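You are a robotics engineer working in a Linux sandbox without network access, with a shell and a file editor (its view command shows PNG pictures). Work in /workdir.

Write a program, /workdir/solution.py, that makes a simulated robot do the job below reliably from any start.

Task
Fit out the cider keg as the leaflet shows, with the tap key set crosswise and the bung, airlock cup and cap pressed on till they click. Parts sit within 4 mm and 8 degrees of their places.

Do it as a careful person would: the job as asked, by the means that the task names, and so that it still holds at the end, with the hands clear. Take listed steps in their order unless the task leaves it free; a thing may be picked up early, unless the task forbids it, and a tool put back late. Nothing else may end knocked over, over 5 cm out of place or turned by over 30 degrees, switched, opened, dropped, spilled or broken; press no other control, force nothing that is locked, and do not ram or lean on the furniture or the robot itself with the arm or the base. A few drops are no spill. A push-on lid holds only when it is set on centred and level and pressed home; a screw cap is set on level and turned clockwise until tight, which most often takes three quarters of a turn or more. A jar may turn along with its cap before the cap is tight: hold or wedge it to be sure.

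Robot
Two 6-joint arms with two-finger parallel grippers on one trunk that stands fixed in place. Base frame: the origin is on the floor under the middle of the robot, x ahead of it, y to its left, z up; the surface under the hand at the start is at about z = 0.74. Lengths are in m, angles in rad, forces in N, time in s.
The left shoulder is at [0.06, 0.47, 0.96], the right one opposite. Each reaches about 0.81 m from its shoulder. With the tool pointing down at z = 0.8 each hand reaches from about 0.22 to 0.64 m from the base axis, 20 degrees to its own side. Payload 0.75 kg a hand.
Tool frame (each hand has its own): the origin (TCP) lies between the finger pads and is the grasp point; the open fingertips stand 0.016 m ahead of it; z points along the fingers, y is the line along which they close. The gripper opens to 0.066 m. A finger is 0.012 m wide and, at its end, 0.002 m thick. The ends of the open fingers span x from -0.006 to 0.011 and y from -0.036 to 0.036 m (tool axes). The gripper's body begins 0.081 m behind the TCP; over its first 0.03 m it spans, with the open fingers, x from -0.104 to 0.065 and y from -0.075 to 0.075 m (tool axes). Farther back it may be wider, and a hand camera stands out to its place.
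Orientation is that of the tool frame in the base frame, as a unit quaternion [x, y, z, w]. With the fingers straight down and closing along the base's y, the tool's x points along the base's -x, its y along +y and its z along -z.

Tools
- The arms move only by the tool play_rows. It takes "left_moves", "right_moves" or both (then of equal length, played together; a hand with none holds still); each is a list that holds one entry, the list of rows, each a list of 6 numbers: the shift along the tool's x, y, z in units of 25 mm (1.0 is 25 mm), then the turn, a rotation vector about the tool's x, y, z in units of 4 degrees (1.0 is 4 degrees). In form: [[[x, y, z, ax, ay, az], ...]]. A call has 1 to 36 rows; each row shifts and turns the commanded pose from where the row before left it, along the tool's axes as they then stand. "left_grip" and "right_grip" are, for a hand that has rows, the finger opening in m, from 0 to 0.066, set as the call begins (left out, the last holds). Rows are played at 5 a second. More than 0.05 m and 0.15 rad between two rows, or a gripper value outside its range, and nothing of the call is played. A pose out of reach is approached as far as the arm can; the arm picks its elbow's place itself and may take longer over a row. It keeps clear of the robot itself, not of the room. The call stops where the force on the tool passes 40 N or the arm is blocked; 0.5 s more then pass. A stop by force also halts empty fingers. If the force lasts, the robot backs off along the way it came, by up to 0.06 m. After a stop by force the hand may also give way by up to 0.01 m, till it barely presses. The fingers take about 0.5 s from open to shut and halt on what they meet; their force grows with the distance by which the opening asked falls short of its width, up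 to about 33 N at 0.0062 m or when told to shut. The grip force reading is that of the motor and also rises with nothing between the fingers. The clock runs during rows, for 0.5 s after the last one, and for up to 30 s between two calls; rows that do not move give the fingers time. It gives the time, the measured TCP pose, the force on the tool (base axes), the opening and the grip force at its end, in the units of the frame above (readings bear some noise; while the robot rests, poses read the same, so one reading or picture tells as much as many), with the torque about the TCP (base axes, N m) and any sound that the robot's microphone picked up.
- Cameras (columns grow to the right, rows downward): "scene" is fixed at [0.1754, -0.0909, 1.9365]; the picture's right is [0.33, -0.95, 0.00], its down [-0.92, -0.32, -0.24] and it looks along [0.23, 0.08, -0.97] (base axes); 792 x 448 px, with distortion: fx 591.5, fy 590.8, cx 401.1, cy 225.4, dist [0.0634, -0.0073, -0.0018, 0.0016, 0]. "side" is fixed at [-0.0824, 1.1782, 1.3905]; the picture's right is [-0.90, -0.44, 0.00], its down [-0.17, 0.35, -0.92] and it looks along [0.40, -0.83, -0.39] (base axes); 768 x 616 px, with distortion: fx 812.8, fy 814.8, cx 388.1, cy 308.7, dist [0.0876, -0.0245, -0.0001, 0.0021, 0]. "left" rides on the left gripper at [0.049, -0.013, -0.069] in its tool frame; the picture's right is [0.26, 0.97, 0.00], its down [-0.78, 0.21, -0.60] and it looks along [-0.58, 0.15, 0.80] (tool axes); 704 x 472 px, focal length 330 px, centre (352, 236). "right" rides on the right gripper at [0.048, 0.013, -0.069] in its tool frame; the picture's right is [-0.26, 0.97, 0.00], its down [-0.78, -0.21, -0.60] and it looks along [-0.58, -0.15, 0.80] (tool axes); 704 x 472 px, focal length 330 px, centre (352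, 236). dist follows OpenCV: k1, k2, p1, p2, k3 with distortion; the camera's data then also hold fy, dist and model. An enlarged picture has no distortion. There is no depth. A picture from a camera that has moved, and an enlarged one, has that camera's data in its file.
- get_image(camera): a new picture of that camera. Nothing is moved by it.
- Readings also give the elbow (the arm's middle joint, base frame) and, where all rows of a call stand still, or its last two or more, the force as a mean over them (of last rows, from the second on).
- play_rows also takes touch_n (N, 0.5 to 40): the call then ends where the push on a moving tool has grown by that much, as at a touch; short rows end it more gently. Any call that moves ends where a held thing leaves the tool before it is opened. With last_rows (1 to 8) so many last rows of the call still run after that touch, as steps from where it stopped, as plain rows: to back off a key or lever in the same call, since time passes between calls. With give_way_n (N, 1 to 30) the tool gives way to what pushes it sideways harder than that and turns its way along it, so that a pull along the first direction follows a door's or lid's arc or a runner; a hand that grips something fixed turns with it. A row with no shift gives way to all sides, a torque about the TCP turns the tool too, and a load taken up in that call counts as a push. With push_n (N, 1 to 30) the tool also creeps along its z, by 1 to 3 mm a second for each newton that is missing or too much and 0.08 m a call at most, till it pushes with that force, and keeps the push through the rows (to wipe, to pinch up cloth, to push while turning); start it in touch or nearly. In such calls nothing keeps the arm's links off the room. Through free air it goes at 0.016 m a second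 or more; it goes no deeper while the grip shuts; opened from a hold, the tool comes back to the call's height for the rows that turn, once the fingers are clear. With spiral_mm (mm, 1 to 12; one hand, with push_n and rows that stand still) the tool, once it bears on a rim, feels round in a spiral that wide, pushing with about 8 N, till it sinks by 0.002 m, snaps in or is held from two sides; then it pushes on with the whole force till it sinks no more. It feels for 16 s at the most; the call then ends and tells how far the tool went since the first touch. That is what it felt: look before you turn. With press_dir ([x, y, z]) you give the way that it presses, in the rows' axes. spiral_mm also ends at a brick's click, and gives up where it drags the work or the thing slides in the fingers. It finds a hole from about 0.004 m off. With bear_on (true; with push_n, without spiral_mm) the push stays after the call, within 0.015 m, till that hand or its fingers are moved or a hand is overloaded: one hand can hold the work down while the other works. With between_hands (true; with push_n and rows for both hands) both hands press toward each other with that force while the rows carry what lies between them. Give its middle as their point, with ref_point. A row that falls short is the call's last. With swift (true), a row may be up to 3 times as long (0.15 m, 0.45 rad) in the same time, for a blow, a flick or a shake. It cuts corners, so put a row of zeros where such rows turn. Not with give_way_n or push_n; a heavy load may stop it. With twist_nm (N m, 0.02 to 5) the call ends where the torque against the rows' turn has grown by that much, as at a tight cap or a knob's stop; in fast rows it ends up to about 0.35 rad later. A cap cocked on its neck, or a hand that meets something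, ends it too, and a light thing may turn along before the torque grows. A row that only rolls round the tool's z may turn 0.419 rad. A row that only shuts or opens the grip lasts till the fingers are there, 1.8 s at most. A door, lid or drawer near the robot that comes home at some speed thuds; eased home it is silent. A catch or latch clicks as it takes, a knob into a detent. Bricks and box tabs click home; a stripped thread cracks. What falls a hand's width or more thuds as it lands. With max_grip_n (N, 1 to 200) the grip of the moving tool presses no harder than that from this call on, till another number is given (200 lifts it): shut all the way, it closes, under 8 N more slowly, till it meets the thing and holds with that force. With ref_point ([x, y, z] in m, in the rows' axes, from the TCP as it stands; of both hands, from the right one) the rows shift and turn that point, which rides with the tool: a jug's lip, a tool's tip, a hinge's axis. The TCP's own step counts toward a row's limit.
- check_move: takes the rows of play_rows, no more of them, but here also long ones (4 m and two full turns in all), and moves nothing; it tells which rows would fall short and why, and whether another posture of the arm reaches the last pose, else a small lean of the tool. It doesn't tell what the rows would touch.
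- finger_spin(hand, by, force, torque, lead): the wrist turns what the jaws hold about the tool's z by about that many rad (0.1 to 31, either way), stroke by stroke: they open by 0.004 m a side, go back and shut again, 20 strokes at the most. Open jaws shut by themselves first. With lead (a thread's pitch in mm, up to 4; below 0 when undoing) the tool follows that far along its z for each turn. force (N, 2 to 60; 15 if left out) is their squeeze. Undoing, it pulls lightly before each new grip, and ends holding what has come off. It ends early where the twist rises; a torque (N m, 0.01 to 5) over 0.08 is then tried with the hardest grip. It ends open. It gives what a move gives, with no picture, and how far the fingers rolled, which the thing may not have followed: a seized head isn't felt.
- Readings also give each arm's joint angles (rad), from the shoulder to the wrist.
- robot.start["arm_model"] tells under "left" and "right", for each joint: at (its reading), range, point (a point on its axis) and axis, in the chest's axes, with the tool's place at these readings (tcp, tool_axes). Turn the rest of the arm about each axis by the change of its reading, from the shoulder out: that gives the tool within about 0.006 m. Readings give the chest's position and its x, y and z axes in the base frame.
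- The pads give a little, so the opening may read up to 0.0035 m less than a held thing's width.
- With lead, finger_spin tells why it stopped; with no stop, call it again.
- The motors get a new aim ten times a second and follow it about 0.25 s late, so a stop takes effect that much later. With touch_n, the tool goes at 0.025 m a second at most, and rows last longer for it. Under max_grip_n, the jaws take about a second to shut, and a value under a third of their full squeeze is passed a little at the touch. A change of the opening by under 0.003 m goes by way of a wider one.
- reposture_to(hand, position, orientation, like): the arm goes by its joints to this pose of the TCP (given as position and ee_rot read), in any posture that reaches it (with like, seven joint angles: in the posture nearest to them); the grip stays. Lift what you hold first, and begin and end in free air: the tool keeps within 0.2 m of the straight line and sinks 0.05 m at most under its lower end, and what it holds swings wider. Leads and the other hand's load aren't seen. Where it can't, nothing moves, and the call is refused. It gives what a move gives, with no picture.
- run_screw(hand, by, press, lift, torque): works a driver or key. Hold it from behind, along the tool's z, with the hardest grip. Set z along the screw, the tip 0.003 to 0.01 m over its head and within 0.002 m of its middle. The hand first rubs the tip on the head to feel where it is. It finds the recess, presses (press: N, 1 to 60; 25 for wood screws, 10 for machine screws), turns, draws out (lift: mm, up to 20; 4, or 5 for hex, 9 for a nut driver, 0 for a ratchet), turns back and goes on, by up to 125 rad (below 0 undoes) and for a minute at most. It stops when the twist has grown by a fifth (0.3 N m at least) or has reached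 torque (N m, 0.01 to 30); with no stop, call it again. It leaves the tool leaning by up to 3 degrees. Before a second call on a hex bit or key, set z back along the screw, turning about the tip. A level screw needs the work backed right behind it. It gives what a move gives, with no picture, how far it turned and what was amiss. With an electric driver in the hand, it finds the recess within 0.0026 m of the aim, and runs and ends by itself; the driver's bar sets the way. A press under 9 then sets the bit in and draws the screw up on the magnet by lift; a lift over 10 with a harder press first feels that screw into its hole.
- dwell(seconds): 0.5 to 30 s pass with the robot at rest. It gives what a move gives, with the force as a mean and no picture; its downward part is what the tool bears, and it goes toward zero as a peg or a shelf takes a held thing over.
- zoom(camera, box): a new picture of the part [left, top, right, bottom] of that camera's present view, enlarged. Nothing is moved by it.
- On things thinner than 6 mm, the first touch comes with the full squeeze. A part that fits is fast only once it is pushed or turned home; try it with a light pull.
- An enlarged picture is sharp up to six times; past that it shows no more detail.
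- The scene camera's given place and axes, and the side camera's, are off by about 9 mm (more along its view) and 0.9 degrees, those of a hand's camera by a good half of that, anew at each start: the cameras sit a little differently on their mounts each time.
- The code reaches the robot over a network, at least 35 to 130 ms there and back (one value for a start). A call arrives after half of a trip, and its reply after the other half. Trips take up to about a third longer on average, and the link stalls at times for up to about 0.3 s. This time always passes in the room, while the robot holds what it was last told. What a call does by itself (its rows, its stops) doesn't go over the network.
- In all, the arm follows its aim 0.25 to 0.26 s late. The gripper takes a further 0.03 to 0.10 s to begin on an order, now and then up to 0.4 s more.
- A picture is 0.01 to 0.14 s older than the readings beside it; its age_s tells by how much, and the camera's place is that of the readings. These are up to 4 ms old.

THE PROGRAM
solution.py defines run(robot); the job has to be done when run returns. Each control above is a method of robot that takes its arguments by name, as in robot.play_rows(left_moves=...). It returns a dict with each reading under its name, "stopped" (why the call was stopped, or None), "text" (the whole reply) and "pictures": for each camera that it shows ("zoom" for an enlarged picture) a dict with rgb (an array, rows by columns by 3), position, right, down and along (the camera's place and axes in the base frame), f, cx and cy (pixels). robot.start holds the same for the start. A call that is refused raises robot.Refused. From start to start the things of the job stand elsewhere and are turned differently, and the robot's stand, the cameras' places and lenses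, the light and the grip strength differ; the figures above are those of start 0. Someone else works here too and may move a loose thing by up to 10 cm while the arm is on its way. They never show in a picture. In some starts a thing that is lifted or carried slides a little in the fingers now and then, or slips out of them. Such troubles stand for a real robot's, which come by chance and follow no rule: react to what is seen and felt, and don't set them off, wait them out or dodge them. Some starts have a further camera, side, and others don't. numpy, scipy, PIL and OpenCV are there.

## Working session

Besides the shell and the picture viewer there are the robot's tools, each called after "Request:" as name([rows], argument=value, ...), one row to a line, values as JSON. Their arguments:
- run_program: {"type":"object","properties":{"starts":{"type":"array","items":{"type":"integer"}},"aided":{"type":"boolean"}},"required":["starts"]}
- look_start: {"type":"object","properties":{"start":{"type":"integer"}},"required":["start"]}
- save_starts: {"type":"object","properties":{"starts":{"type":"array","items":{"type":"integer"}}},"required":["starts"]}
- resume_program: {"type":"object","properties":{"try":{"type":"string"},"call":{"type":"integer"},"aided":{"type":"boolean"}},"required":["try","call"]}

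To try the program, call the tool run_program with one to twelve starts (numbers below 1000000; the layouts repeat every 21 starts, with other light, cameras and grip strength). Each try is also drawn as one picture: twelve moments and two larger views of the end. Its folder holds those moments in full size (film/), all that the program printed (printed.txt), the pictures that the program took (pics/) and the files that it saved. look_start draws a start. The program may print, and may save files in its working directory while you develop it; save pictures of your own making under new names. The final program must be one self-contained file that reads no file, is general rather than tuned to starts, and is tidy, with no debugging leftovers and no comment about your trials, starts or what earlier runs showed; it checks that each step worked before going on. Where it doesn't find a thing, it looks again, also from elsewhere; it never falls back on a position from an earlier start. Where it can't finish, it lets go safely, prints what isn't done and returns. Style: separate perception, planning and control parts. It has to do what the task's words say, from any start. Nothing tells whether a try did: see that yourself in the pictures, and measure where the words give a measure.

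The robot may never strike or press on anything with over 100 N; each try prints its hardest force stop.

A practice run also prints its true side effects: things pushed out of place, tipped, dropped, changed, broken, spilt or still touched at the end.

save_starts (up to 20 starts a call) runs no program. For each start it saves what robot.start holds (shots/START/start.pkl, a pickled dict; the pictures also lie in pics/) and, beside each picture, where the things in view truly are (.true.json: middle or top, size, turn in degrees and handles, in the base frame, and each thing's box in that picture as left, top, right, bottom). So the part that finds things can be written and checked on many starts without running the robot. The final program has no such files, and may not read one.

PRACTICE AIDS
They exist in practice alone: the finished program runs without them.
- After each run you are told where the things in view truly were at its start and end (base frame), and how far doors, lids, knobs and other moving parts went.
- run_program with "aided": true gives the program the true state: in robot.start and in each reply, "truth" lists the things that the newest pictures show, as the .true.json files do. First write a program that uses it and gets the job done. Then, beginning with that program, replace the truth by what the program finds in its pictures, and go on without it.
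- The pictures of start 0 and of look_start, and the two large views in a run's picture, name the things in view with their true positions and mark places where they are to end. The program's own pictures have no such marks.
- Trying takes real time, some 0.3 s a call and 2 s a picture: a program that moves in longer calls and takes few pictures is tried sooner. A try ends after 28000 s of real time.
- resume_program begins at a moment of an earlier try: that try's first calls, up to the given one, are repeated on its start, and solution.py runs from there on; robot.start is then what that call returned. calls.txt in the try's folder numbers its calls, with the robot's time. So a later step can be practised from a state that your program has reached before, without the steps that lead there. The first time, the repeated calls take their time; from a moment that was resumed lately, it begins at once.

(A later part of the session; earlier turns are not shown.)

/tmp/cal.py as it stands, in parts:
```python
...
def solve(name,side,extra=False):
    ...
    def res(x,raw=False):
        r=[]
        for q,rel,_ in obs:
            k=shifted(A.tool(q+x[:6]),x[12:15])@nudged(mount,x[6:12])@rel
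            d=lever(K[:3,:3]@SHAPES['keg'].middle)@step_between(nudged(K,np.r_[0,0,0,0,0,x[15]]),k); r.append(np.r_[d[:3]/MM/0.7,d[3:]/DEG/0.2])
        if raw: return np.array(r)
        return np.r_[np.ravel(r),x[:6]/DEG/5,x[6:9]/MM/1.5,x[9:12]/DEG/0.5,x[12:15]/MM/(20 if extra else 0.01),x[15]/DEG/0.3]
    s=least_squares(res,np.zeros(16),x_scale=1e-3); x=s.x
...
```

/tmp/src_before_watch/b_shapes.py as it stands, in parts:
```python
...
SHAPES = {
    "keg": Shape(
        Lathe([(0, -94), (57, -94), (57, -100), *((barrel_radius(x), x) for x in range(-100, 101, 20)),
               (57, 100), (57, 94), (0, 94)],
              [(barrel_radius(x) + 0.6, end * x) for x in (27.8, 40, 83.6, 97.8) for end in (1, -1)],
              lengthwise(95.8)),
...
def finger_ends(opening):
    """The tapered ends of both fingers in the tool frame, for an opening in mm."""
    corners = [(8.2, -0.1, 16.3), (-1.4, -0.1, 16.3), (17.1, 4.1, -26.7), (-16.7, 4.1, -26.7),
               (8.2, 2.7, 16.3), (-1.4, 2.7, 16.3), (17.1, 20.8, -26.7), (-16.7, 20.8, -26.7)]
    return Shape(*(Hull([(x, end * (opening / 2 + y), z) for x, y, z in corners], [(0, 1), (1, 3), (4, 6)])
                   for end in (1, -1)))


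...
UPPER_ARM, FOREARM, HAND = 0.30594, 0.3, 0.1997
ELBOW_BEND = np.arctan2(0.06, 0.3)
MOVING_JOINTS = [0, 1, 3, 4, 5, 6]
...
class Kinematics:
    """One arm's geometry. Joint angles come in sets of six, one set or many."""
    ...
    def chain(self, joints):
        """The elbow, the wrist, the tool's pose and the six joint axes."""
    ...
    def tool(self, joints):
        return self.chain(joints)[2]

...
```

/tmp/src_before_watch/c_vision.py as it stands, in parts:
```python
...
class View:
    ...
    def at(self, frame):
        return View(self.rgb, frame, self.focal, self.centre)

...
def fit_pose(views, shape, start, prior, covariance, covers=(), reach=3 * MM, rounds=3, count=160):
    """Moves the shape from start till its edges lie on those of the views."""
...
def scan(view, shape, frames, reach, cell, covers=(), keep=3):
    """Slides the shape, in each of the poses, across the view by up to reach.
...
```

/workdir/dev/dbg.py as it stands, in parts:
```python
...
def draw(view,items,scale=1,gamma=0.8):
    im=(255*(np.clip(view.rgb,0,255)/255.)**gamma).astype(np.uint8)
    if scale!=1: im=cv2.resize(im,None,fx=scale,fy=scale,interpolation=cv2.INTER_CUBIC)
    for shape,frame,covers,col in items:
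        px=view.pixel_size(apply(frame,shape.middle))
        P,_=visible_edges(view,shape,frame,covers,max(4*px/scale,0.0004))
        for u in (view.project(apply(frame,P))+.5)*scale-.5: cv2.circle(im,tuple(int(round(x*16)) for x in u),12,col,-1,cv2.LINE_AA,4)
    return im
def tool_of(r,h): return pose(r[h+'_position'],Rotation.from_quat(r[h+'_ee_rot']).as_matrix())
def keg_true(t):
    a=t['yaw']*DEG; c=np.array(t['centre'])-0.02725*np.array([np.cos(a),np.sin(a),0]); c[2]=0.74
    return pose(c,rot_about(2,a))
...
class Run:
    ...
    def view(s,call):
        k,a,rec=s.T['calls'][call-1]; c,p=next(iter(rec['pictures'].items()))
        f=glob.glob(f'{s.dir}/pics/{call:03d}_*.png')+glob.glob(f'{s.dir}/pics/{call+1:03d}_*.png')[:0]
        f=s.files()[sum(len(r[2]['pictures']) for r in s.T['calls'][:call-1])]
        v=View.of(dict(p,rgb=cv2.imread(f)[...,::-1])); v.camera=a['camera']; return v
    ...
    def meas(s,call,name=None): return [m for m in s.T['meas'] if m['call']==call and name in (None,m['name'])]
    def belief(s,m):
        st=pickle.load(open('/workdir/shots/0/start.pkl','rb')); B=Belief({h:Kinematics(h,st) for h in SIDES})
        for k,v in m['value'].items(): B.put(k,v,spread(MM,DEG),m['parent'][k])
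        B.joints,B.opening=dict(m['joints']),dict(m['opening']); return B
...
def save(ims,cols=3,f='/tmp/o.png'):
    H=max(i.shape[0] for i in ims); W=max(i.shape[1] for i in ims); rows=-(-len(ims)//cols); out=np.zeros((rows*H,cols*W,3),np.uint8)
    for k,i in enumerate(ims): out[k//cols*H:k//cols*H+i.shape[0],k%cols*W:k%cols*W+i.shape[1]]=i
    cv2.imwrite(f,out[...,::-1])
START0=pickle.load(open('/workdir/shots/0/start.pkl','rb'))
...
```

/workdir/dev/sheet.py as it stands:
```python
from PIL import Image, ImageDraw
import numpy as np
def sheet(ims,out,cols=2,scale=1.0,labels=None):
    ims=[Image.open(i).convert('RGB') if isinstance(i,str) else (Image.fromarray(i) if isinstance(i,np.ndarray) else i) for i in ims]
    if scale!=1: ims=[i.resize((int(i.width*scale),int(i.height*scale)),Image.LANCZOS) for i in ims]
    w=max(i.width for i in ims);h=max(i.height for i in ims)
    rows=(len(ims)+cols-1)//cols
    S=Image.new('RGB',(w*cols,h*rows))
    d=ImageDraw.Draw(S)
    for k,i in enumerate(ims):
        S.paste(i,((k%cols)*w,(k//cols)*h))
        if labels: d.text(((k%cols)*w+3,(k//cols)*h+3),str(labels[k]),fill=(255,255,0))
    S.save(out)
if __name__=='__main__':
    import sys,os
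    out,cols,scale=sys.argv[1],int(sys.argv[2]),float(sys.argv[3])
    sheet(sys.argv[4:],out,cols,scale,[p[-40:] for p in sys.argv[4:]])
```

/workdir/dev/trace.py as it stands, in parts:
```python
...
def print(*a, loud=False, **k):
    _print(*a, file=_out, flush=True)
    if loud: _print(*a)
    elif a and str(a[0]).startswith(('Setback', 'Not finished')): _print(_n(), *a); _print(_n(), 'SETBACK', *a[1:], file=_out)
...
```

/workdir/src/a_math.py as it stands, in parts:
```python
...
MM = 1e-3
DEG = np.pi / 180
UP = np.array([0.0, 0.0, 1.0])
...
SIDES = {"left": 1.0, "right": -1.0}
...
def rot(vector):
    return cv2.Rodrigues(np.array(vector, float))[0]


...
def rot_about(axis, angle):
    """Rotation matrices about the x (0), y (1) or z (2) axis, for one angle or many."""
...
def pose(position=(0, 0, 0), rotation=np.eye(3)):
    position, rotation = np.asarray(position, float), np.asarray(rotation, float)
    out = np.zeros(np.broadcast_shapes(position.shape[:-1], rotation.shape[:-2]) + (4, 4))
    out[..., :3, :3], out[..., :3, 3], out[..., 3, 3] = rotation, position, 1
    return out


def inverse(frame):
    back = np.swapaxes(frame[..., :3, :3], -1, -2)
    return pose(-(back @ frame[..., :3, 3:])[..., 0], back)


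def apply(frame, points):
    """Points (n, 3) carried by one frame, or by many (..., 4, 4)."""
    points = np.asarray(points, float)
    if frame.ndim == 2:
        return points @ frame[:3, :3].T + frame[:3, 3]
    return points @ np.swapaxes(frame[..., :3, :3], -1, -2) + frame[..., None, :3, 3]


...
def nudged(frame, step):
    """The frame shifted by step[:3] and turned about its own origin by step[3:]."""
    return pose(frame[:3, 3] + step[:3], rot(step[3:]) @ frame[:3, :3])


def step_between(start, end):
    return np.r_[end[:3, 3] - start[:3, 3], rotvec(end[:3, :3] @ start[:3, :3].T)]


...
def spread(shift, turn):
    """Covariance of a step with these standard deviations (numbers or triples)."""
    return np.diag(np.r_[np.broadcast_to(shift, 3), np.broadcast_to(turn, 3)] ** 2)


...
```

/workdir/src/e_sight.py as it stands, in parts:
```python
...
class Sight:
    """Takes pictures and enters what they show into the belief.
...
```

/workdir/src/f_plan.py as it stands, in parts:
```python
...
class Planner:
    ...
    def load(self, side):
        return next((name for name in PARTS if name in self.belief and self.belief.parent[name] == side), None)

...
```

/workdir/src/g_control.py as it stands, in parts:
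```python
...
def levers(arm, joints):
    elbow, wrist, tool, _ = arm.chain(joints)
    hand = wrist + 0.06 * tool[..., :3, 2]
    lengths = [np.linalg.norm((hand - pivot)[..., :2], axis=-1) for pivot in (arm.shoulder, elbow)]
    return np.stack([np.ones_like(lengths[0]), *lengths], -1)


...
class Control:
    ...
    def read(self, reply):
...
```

```bash
cd /workdir; grep -H "fingers" runs/043_start{67,69,76,82,63}/log.txt | cut -c10-120; sed -i 's#x\[6:9\]/MM/1.5#x[6:9]/MM/float(sys.argv[1])#; s#^if __name__.*#if __name__=="__main__":\n    for n,s in ((67,"left"),(69,"left"),(76,"right"),(82,"left"),(63,"left")): r=solve("043_start%d"%n,s); solve("043_start%d"%n,s,True)\n    sys.exit()#' /tmp/cal.py; python /tmp/cal.py 10
```

```text
start67/log.txt:   #14 see l/left fingers 0.99 n42 d[-4.8 1.7 1.2][-0.1 0.5 0.0] sd[4.0 4.0 4.0]
start67/log.txt:   #26 see r/right fingers 0.97 n41 d[-3.6 -0.3 -1.1][-0.0 -0.1 0.1] sd[4.0 4.0 4.0]
start69/log.txt:   #14 see l/left fingers 0.69 n42 d[-8.0 -8.9 2.3][0.2 0.6 0.7] sd[4.0 4.0 4.0]
start69/log.txt:   #26 see r/right fingers 0.99 n44 d[-5.1 3.5 2.7][0.4 -0.0 -0.1] sd[4.0 4.0 4.0]
start76/log.txt:   #14 see l/left fingers 1.00 n41 d[-3.3 1.0 -1.5][0.0 -0.0 0.0] sd[4.0 4.0 4.0]
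start76/log.txt:   #26 see r/right fingers 0.79 n44 d[2.3 -3.4 3.6][-0.1 0.1 0.6] sd[4.0 4.0 4.0]
start82/log.txt:   #14 see l/left fingers 0.99 n40 d[4.1 0.6 -2.9][0.2 -0.4 -0.0] sd[4.0 4.0 4.0]
start82/log.txt:   #26 see r/right fingers 0.99 n42 d[-1.8 -0.1 2.4][-0.3 -0.1 -0.1] sd[4.0 4.0 4.0]
start63/log.txt:   #14 see l/left fingers 0.99 n40 d[-1.1 -0.8 -6.4][-0.1 -0.2 -0.1] sd[4.0 4.0 4.0]
start63/log.txt:   #26 see r/right fingers 0.99 n40 d[0.5 2.8 -7.3][0.5 0.1 -0.5] sd[4.0 4.0 4.0]
start67 l 5 q [ 0.8  0.1 -0.6 -3.6  2.6 -0.4] cam [-4.9  2.7  6.1] [0.1 0.4 0. ] base [ 0. -0.  0.] chi 48
start67 l 5 q [ 1.4  0.1 -0.  -3.5  2.6 -0.3] cam [-0.1  1.1  1.2] [ 0.  -0.1  0. ] base [11. -3.  1.] chi 2
start69 l 5 q [ 1.6  0.3 -0.  -4.1 -1.5 -1.5] cam [-11.   -0.3   1.4] [ 0.2 -0.3  0. ] base [-0. -0.  0.] chi 7
start69 l 5 q [ 0.4  0.3  0.1 -4.1 -1.6 -1.8] cam [-10.7   1.    2.4] [ 0.3 -0.3  0. ] base [-12.  -6.   2.] chi 2
start76 r 5 q [-1.8 -1.9  1.4  4.   0.6 -2.1] cam [  6.4   0.9 -12.6] [ 0.   0.2 -0. ] base [-0. -0. -0.] chi 179
start76 r 5 q [-3.4 -1.3 -0.   4.1  0.7 -2.5] cam [ 2.8 -2.1 -5.7] [-0.2  0.6 -0. ] base [-23.   6.  -2.] chi 43
start82 l 5 q [-1.1 -0.1 -0.   4.1 -0.8 -0.6] cam [ 2.8 -1.  -4.3] [ 0.1 -0.4  0. ] base [-0.  0. -0.] chi 31
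start82 l 5 q [-1.3  0.  -0.5  4.  -0.9 -0.6] cam [-0.9 -0.9  1.2] [ 0.2 -0.   0. ] base [-7.  4.  2.] chi 2
start63 l 5 q [-0.3  0.  -0.1  1.3 -0.7  2. ] cam [ 1.2  0.9 -1.7] [-0.1 -0.1 -0. ] base [-0.  0.  0.] chi 3
start63 l 5 q [-0.   0.1 -0.1  1.3 -0.8  2. ] cam [ 0.5  0.5 -0.3] [-0.1 -0.  -0. ] base [1. 3. 1.] chi 1
```

```bash
cd /workdir; cat > /tmp/v.py <<'E'
exec(open('/workdir/dev/dbg.py').read())
print(START0['chest position'],START0['chest axes'], START0['arm_model']['right']['point'][:2])
for n in (63,67,69,76,82):
    R=Run('043_start%d'%n); r=[c[2] for c in R.T['calls'] if 'chest position' in c[2]]
    print(n,r[0]['chest position'],r[-1]['chest position'],np.ravel(r[0]['chest axes']))
    for side in SIDES:
        A=Kinematics(side,START0); q=np.array(r[5][side+'_joint angles']); d=step_between(A.tool(q[MOVING_JOINTS]),tool_of(r[5],side)); print('   ',q[2],d[:3]*1e3,d[3:]/DEG)
E
python /tmp/v.py; for n in 4 6 13 19; do python -c "
import json,glob
t=json.load(open(glob.glob('/workdir/shots/$n/pics/*scene.true.json')[0])); t=t if isinstance(t,list) else t.get('things',t)
print([ (x['centre'],x['yaw']) for x in t if x['name']=='oak keg'])"; done
```

```text
[-0.0, 0.0003, 0.9599] [[1.0, 0.0, 0.0], [0.0, 1.0, 0.0], [0.0, 0.0, 1.0]] [[0.06, -0.47, -0.0481], [0.06, -0.47, 0.0]]
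63 [0.0001, 0.0001, 0.96] [0.0001, 0.0001, 0.96] [1. 0. 0. 0. 1. 0. 0. 0. 1.]
    0.0 [-0.51 -0.26 -0.35] [0.05 0.04 0.01]
    0.0 [-0.47  0.02 -0.07] [-0.05 -0.   -0.15]
67 [-0.0, -0.0001, 0.9601] [-0.0, -0.0001, 0.9601] [1. 0. 0. 0. 1. 0. 0. 0. 1.]
    0.0 [-0.31  0.14  0.56] [-0.12  0.09  0.11]
    0.0 [-0.43  0.07  0.22] [-0.03 -0.06 -0.03]
69 [-0.0001, 0.0, 0.9599] [-0.0001, 0.0, 0.9599] [1. 0. 0. 0. 1. 0. 0. 0. 1.]
    0.0 [-0.21 -0.29  0.26] [0.02 0.08 0.03]
    0.0 [-0.38 -0.27 -0.12] [ 0.06  0.04 -0.14]
76 [0.0, -0.0001, 0.9599] [0.0, -0.0001, 0.9599] [1. 0. 0. 0. 1. 0. 0. 0. 1.]
    0.0 [-0.73 -0.08 -0.32] [0.04 0.08 0.02]
    0.0 [-0.02  0.26 -0.05] [-0.12 -0.09  0.01]
82 [0.0, -0.0001, 0.96] [0.0, -0.0001, 0.96] [1. 0. 0. 0. 1. 0. 0. 0. 1.]
    0.0 [0.02 0.35 0.2 ] [-0.04  0.05  0.08]
    0.0 [-0.55 -0.01 -0.34] [-0.16 -0.13  0.06]
[([0.421, -0.026, 0.831], -13.0)]
[([0.383, -0.084, 0.831], -6.0)]
[([0.587, -0.047, 0.831], -87.0)]
[([0.503, 0.04, 0.831], -13.0)]
```

```bash
cd /workdir; cat > /tmp/cal2.py <<'E'
exec(open('/workdir/dev/dbg.py').read())
from scipy.optimize import least_squares
def truth(n):
    t=json.load(open(glob.glob('/workdir/shots/%d/pics/*scene.true.json'%(n%21))[0]))
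    t=t if isinstance(t,list) else t.get('things',t)
    return keg_true([x for x in t if x['name']=='oak keg'][0])
def data(name,side):
    R=Run(name); out=[]; lastq=None
    for m in R.T['meas']:
        if m['name']=='keg' and m['camera']==side and m['score']>0.55:
            q=m['joints'][side]
            if lastq is not None and np.abs(q-lastq).max()<0.15: continue
            B=R.belief(m); v=Sight.__new__(Sight)
            cam=m['cam']; px=(m['frame'][:3,3]+0.1*UP-cam[:3,3])@cam[:3,:3]
            if not(px[2]>0.15 and abs(px[0]/px[2])<0.8 and abs(px[1]/px[2])<0.6): continue
            lastq=q; out.append((q,inverse(cam)@m['frame'],m['value'][side+' camera']))
    return R,out
def fk(A,q,p):
    """general chain: p = dict of extras"""
    g=lambda k,n=1: p.get(k,np.zeros(n))
    q=q+g('q',6)+g('gain',6)*(q-q.mean(0))+g('sin',6)*np.sin(q)+g('cos',6)*np.cos(q)
    if 'grav' in p:
        L=levers(A,q); el,wr,tool,ax=A.chain(q)
        tq=np.stack([0*L[:,0],L[:,1],L[:,2]]+[np.cross(tool[:,:3,2]*0.1,-UP)[:,None]@a[:,:,None] for a in ax[3:5]][:0],-1)
        h=np.cross(tool[:,:3,2]*0.2,-UP)
        q=q+np.c_[tq,np.sum(h*ax[3],1),np.sum(h*ax[4],1),0*L[:,0]]*p['grav']*3
    q=q.T; m=A.mirror; L=g('len',3)
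    waist=rot(np.r_[g('tilt',2),0])@rot_about(2,m*q[0])@rot_about(0,g('a1')[0])
    up=waist@rot_about(1,q[1])@rot_about(2,g('roll')[0])
    el=A.shoulder+g('base',3)+(up@rot_about(1,ELBOW_BEND))[...,2]*(UPPER_ARM+L[0])
    fo=up@rot_about(1,q[2])@rot_about(0,g('a3')[0])@rot_about(2,m*q[3])@rot_about(0,g('a4')[0])
    wr=el+fo[...,2]*(FOREARM+L[1]); t=fo@rot_about(1,q[4])@rot_about(0,g('a5')[0])@rot_about(2,m*q[5])
    return pose(wr+t[...,2]*(HAND+L[2]),t)
SZ=dict(q=(6,5*DEG),cs=(3,5*MM),cr=(3,.6*DEG),yaw=(1,.3*DEG),kp=(3,.4*MM),base=(3,20*MM),roll=(1,3*DEG),tilt=(2,2*DEG),len=(3,10*MM),gain=(6,.02),sin=(6,.02),cos=(6,.02),grav=(6,.02),a1=(1,.03),a3=(1,.03),a4=(1,.03),a5=(1,.03))
def solve(R,obs,side,extra=()):
    A=Kinematics(side,START0); K=truth(R.n); mount=obs[-1][2]; keys=['q','cs','cr','yaw','kp',*extra]; Q=np.array([o[0] for o in obs]); rel=np.array([o[1] for o in obs])
    sd=np.concatenate([np.full(*SZ[k]) for k in keys]); cut=np.cumsum([SZ[k][0] for k in keys])[:-1]
    def res(x,raw=False):
        p=dict(zip(keys,np.split(x*sd,cut))); k=fk(A,Q,p)@nudged(mount,np.r_[p['cs'],p['cr']])@rel; K2=nudged(K,np.r_[p['kp'],0,0,p['yaw']])
        r=np.c_[(apply(k,[SHAPES['keg'].middle])[:,0]-apply(K2,SHAPES['keg'].middle))/MM/0.5,Rotation.from_matrix(k[:,:3,:3]@K2[:3,:3].T).as_rotvec()/DEG/0.2]
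        return (r,p) if raw else np.r_[r.ravel(),x]
    s=least_squares(res,np.zeros(len(sd))); r,p=res(s.x,True); return (r**2).sum(),p,r
SETS=[(n,s) for n in ['043_start%d'%k for k in (63,65,67,68,71,76,78,80)]+['042_start43'] for s in SIDES]
if __name__=='__main__':
    opts=[(),('roll',),('base',),('tilt',),('len',),('gain',),('sin','cos'),('grav',),('a1',),('a3',),('a4',),('a5',)]
    print(' '*14,*['%6s'%(o[0] if o else '-') for o in opts])
    for n,s in SETS:
        R,obs=data(n,s); out=[solve(R,obs,s,o) for o in opts]
        print(n[-2:],s[0],'%3d dof'%(6*len(obs)-12),' ',*['%6.0f'%o[0] for o in out],'roll %.1f'%(out[1][1]['roll'][0]/DEG),flush=True)
E
python /tmp/cal2.py
```

```text
                    -   roll   base   tilt    len   gain    sin   grav     a1     a3     a4     a5
63 l  66 dof       11     10      8     10     10      6      6      6     10     11     10     11 roll -0.1
63 r  30 dof       14     14     10     13     11      9      7      9     14     14     14     14 roll 0.1
65 l  36 dof       18     18     12     17     11     12     11     15     18     18     18     18 roll 0.0
65 r  24 dof       17     17      2     15      9      5      3      4     17     17     17     17 roll 0.0
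67 l  42 dof       93     93     12     93     41     30     29     39     91     91     94     93 roll -0.1
67 r  30 dof       12     12      6     11      7      7      4      7     12     12     11     11 roll -0.0
68 l  36 dof       14     14      9     12     11     11     10     11     14     14     14     14 roll -0.0
68 r  36 dof       13     13      9     12     11      8      7      8     11     12     13     12 roll 0.0
71 l  48 dof       19     19     12     17     11     12     10     14     19     18     19     18 roll -0.0
71 r  24 dof        6      6      3      5      3      2      2      4      6      6      6      6 roll -0.2
76 l  18 dof       13     10      6     11      5      6      3      9     13     13      9     10 roll -0.2
76 r  18 dof      171    170     47    160     60     63     55     85    170    169    170    167 roll -0.5
78 l  48 dof       27     27     21     27     25     21     19     26     28     27     27     28 roll -0.0
78 r  30 dof        5      5      5      5      4      3      2      3      5      5      5      5 roll 0.0
80 l  54 dof       14     14      9     14     11     10      9     11     11     14     14     14 roll 0.0
80 r  18 dof        5      3      2      4      4      3      3      3      4      5      4      5 roll 0.3
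43 l  60 dof       78     78     38     58     32     21     18     27     75     78     79     77 roll 0.0
43 r  24 dof       29     29     22     27     18     13     12     16     29     29     25     25 roll -0.1
```

```bash
cd /workdir; cat > /tmp/v.py <<'E'
__name__='x'
exec(open('/tmp/cal2.py').read())
print(' '*6,'base | base+grav | base+tilt | base + len')
for n,s in SETS:
    R,obs=data(n,s); a=solve(R,obs,s,('base',)); b=solve(R,obs,s,('base','grav')); c=solve(R,obs,s,('base','tilt')); d=solve(R,obs,s,('base','len'))
    print(n[-2:],s[0],'%3.0f'%a[0],(a[1]['base']/MM).round(0),(a[1]['q']/DEG).round(1),'| %3.0f'%b[0],(b[1]['grav']*1e3).round(0)[1:5],'| %3.0f'%c[0],'| %3.0f'%d[0])
R,obs=data('043_start76','right'); print(solve(R,obs,'right',('base',))[2].round(1))
E
python /tmp/v.py
```

```text
       base | base+grav | base+tilt | base + len
63 l   8 [1. 3. 0.] [-0.1  0.  -0.1  1.3 -0.8  2. ] |   6 [ 3.  0.  1. -1.] |   8 |   8
63 r  10 [-1.  3.  1.] [ 0.8 -0.1  0.3 -3.3  0.3  0.8] |   5 [  1. -11.   7.   2.] |   7 |   9
65 l  12 [-5.  1.  1.] [-0.6 -0.3  0.4  1.9 -2.3  6.4] |  11 [ 0.  3. -1.  0.] |  11 |  10
65 r   2 [2. 3. 1.] [ 0.3  0.   0.3 -2.   0.5  0.7] |   1 [-3. -4. -0. -1.] |   2 |   2
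67 l  12 [12. -3. -1.] [ 1.4  0.2 -0.2 -3.5  2.7 -0.2] |   6 [-3. -1.  6.  5.] |  10 |   8
67 r   6 [ 2. -4.  3.] [-2.   0.  -0.2  5.3  1.6 -0.1] |   6 [-2. -3. -0. -3.] |   5 |   5
68 l   9 [6. 1. 1.] [-0.8  0.2 -0.1  2.7  1.8  1.8] |   9 [-0.  1.  0. -2.] |   8 |   9
68 r   9 [-1. -2.  2.] [-0.8 -0.3  0.3  2.6 -0.7  1.9] |   8 [ 1. -4. -2.  0.] |   8 |   8
71 l  12 [-3.  1.  1.] [-0.1  0.  -0.   1.1 -1.9  0.2] |  10 [ 0. -2.  3.  1.] |  11 |  11
71 r   3 [-4. -0.  0.] [-1.3  0.1 -0.3  2.8  0.4  1.9] |   2 [-1.  2.  2.  2.] |   3 |   2
76 l   6 [1. 6. 0.] [-0.7 -0.3  0.1  3.5 -1.7  0.2] |   5 [ 0. -7.  2.  2.] |   5 |   4
76 r  47 [-22.   6.  -2.] [-3.3 -1.3 -0.1  4.1  0.7 -2.6] |  39 [12.  5.  0.  9.] |  44 |  45
78 l  21 [ 4. -1. -1.] [ 0.4  0.2 -0.4 -0.6  1.5  0.2] |  20 [ 2. -3. -0.  2.] |  20 |  21
78 r   5 [-2.  1.  0.] [ 0.3  0.1 -0.1 -1.  -0.2 -2.6] |   3 [ 0. -1. -1.  7.] |   4 |   3
80 l   9 [-6. -3.  2.] [-0.2  0.1  0.2 -0.9 -1.1  1. ] |   9 [ 1.  2.  1. -2.] |   9 |   8
80 r   2 [ 6. -5.  1.] [ 0.2  0.1 -0.2  1.   0.9  3.9] |   1 [ 1.  3. -1. -5.] |   2 |   2
43 l  38 [-12.  -3.   0.] [ 1.1  0.7 -1.2 -3.7 -1.7  1. ] |  20 [  3. -12.   9.  -2.] |  28 |  25
43 r  22 [ 9. -2.  0.] [-0.2  0.3 -0.5  1.6  2.1  0.7] |  12 [ -1.   6.   1. -15.] |  21 |  14
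[[ 0.7 -1.4 -0.2  1.2 -4.7 -1. ]
 [ 0.6 -0.2  0.2 -0.1  1.2  1.4]
 [ 0.3  1.3 -0.2  1.   0.2 -0. ]
 [-0.1 -0.2 -0.6 -1.8 -0.1 -0.9]
 [-1.5  0.5  0.7 -1.3  2.1  0.7]]
```

```bash
cd /workdir; cat > /tmp/v.py <<'E'
exec(open('/workdir/dev/dbg.py').read())
R=Run('043_start76'); m=R.meas(26)[0]; S=finger_ends(round(m['opening']['right']/MM,1))
ims=[]
for c in (26,28,30,32,34,36):
    v=R.view(c).at(m['cam']); 
    prior=spread(4*MM,0.45*DEG)
    f=max([fit_pose([v],S,st,m['expected'],m['prior'],[],2.5*MM) for st in [m['expected'],m['frame']]+[x for _,x in scan(v,S,[m['expected']],14*MM,0.6*MM)]],key=lambda f:f.score)
    print(c,round(f.score,2),step_between(m['expected'],f.frame)[:3]*1e3,step_between(m['expected'],f.frame)[3:]/DEG)
    if c in (26,28): ims.append(draw(v,[(S,m['frame'],[],(0,255,0)),(S,f.frame,[],(255,0,255))])[120:420,100:650])
save(ims,2)
E
python /tmp/v.py; grep -h "fingers" runs/03[3-9]*/log.txt runs/04*/log.txt | awk '{print $5}' | sort -n | head -12 | tr '\n' ' '
```

```text
26 0.79 [ 2.27 -3.43  3.59] [-0.08  0.11  0.55]
28 0.88 [ 2.25 -3.45  3.66] [-0.08  0.12  0.57]
30 0.87 [ 2.22 -3.44  3.66] [0.   0.14 0.61]
32 0.85 [ 2.11 -6.86 -2.02] [0.04 0.22 1.72]
34 0.88 [ 2.28 -3.43  3.61] [-0.11  0.07  0.54]
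36 0.82 [ 2.26 -3.41  3.7 ] [-0.1   0.02  0.56]
0.69 0.76 0.77 0.79 0.85 0.94 0.96 0.97 0.97 0.97 0.97 0.97 
```

```bash
cd /workdir; ls; wc -l src/*.py; cat src/d_belief.py
```

```text
__pycache__
dev
pics
runs
shots
solution.py
src
start0
   234 src/a_math.py
   176 src/b_shapes.py
   245 src/c_vision.py
   101 src/d_belief.py
   343 src/e_sight.py
   448 src/f_plan.py
   168 src/g_control.py
   526 src/h_job.py
  2241 total


# ======================================================================================
# Perception: what is known of the arms, the cameras and the things
# ======================================================================================

JOINT_ERRORS = np.diag((np.array([1.2, 0.5, 0.6, 3.0, 2.0, 3.0]) * DEG) ** 2)
HAND_CAMERA_ERROR = spread(4 * MM, 0.45 * DEG)
SCENE_CAMERA_ERROR = spread(12 * MM, 0.8 * DEG)


class Belief:
    """A Kalman filter over the joint offsets, the camera mounts and the poses of things.

    Each pose is kept in the frame of its parent: the room (None), a hand or another thing.
    A hand's entry is its arm's six joint offsets.
    """

    def __init__(self, arms):
        self.arms, self.joints, self.opening = arms, {}, {}
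        self.value, self.parent, self.slot, self.covariance = {}, {}, {}, np.zeros((0, 0))
        for side in arms:
            self.put(side, np.zeros(6), JOINT_ERRORS)

    def put(self, name, value, covariance, parent=None):
        """Enters a thing anew, forgetting what was known of it."""
        if name not in self.slot:
            self.slot[name] = slice(len(self.covariance), len(self.covariance) + 6)
            self.covariance = np.pad(self.covariance, (0, 6))
        slot = self.slot[name]
        self.covariance[slot], self.covariance[:, slot] = 0, 0
        self.covariance[slot, slot] = covariance
        self.value[name], self.parent[name] = value, parent

    def drop(self, name):
        self.value.pop(name, None)

    def __contains__(self, name):
        return name in self.value and (self.parent[name] is None or self.parent[name] in self)

    def __getitem__(self, name):
        return self.locate(name)[0]

    def locate(self, name):
        """The pose in the room, and how it moves with the filter's state."""
        slope = np.zeros((6, len(self.covariance)))
        if name is None:
            return np.eye(4), slope
        if name in self.arms:
            joints = self.joints[name] + self.value[name]
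            slope[:, self.slot[name]] = self.arms[name].jacobian(joints)
            return self.arms[name].tool(joints), slope
        base, slope = self.locate(self.parent[name])
        frame = base @ self.value[name]
        slope = lever(frame[:3, 3] - base[:3, 3]) @ slope
        slope[:, self.slot[name]] = np.kron(np.eye(2), base[:3, :3])
        return frame, slope

    def rides_on(self, name, base):
        return name is not None and (name == base or self.rides_on(self.parent[name], base))

    def things(self, *but):
        """Every known thing as (shape, pose)."""
        return [(shape, self[name]) for name, shape in SHAPES.items() if name in self and name not in but]

    def body(self, side):
        return self.arms[side].body(self.joints[side] + self.value[side], self.opening[side])

    def posed(self, side, joints):
        """The belief as it would be with an arm at other true joint angles."""
        belief = copy.copy(self)
        belief.joints = {**self.joints, side: joints - self.value[side]}
        return belief

    def relative(self, name, other):
        """The thing's pose in the room, and how it moves with the state as seen from the other."""
        (frame, slope), (base, base_slope) = self.locate(name), self.locate(other)
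        return frame, slope - lever(frame[:3, 3] - base[:3, 3]) @ base_slope

    def doubt(self, name, other):
        slope = self.relative(name, other)[1]
        return slope @ self.covariance @ slope.T

    def loosen(self, name, covariance, pivot=None):
        """Allows for the thing having moved, round a pivot; both are given in its parent's frame."""
        if pivot is not None:
            shift = lever(self.value[name][:3, 3] - pivot)
            covariance = shift @ covariance @ shift.T
        self.covariance[self.slot[name], self.slot[name]] += covariance

    def learn(self, name, other, fit, prior):
        """Takes in a fit of the thing as seen from the other, made under that prior covariance."""
        frame, slope = self.relative(name, other)
        gain = self.covariance @ slope.T @ np.linalg.inv(prior)
        step = step_between(frame, fit.frame)
        change = gain @ step
        curvature = spread(0.03 * np.linalg.norm(step[:3]), 0.03 * np.linalg.norm(step[3:]))
        self.covariance = self.covariance - gain @ (prior - fit.covariance - curvature) @ gain.T
        for key, value in self.value.items():
            part = change[self.slot[key]]
            self.value[key] = value + part if key in self.arms else nudged(value, part)
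```

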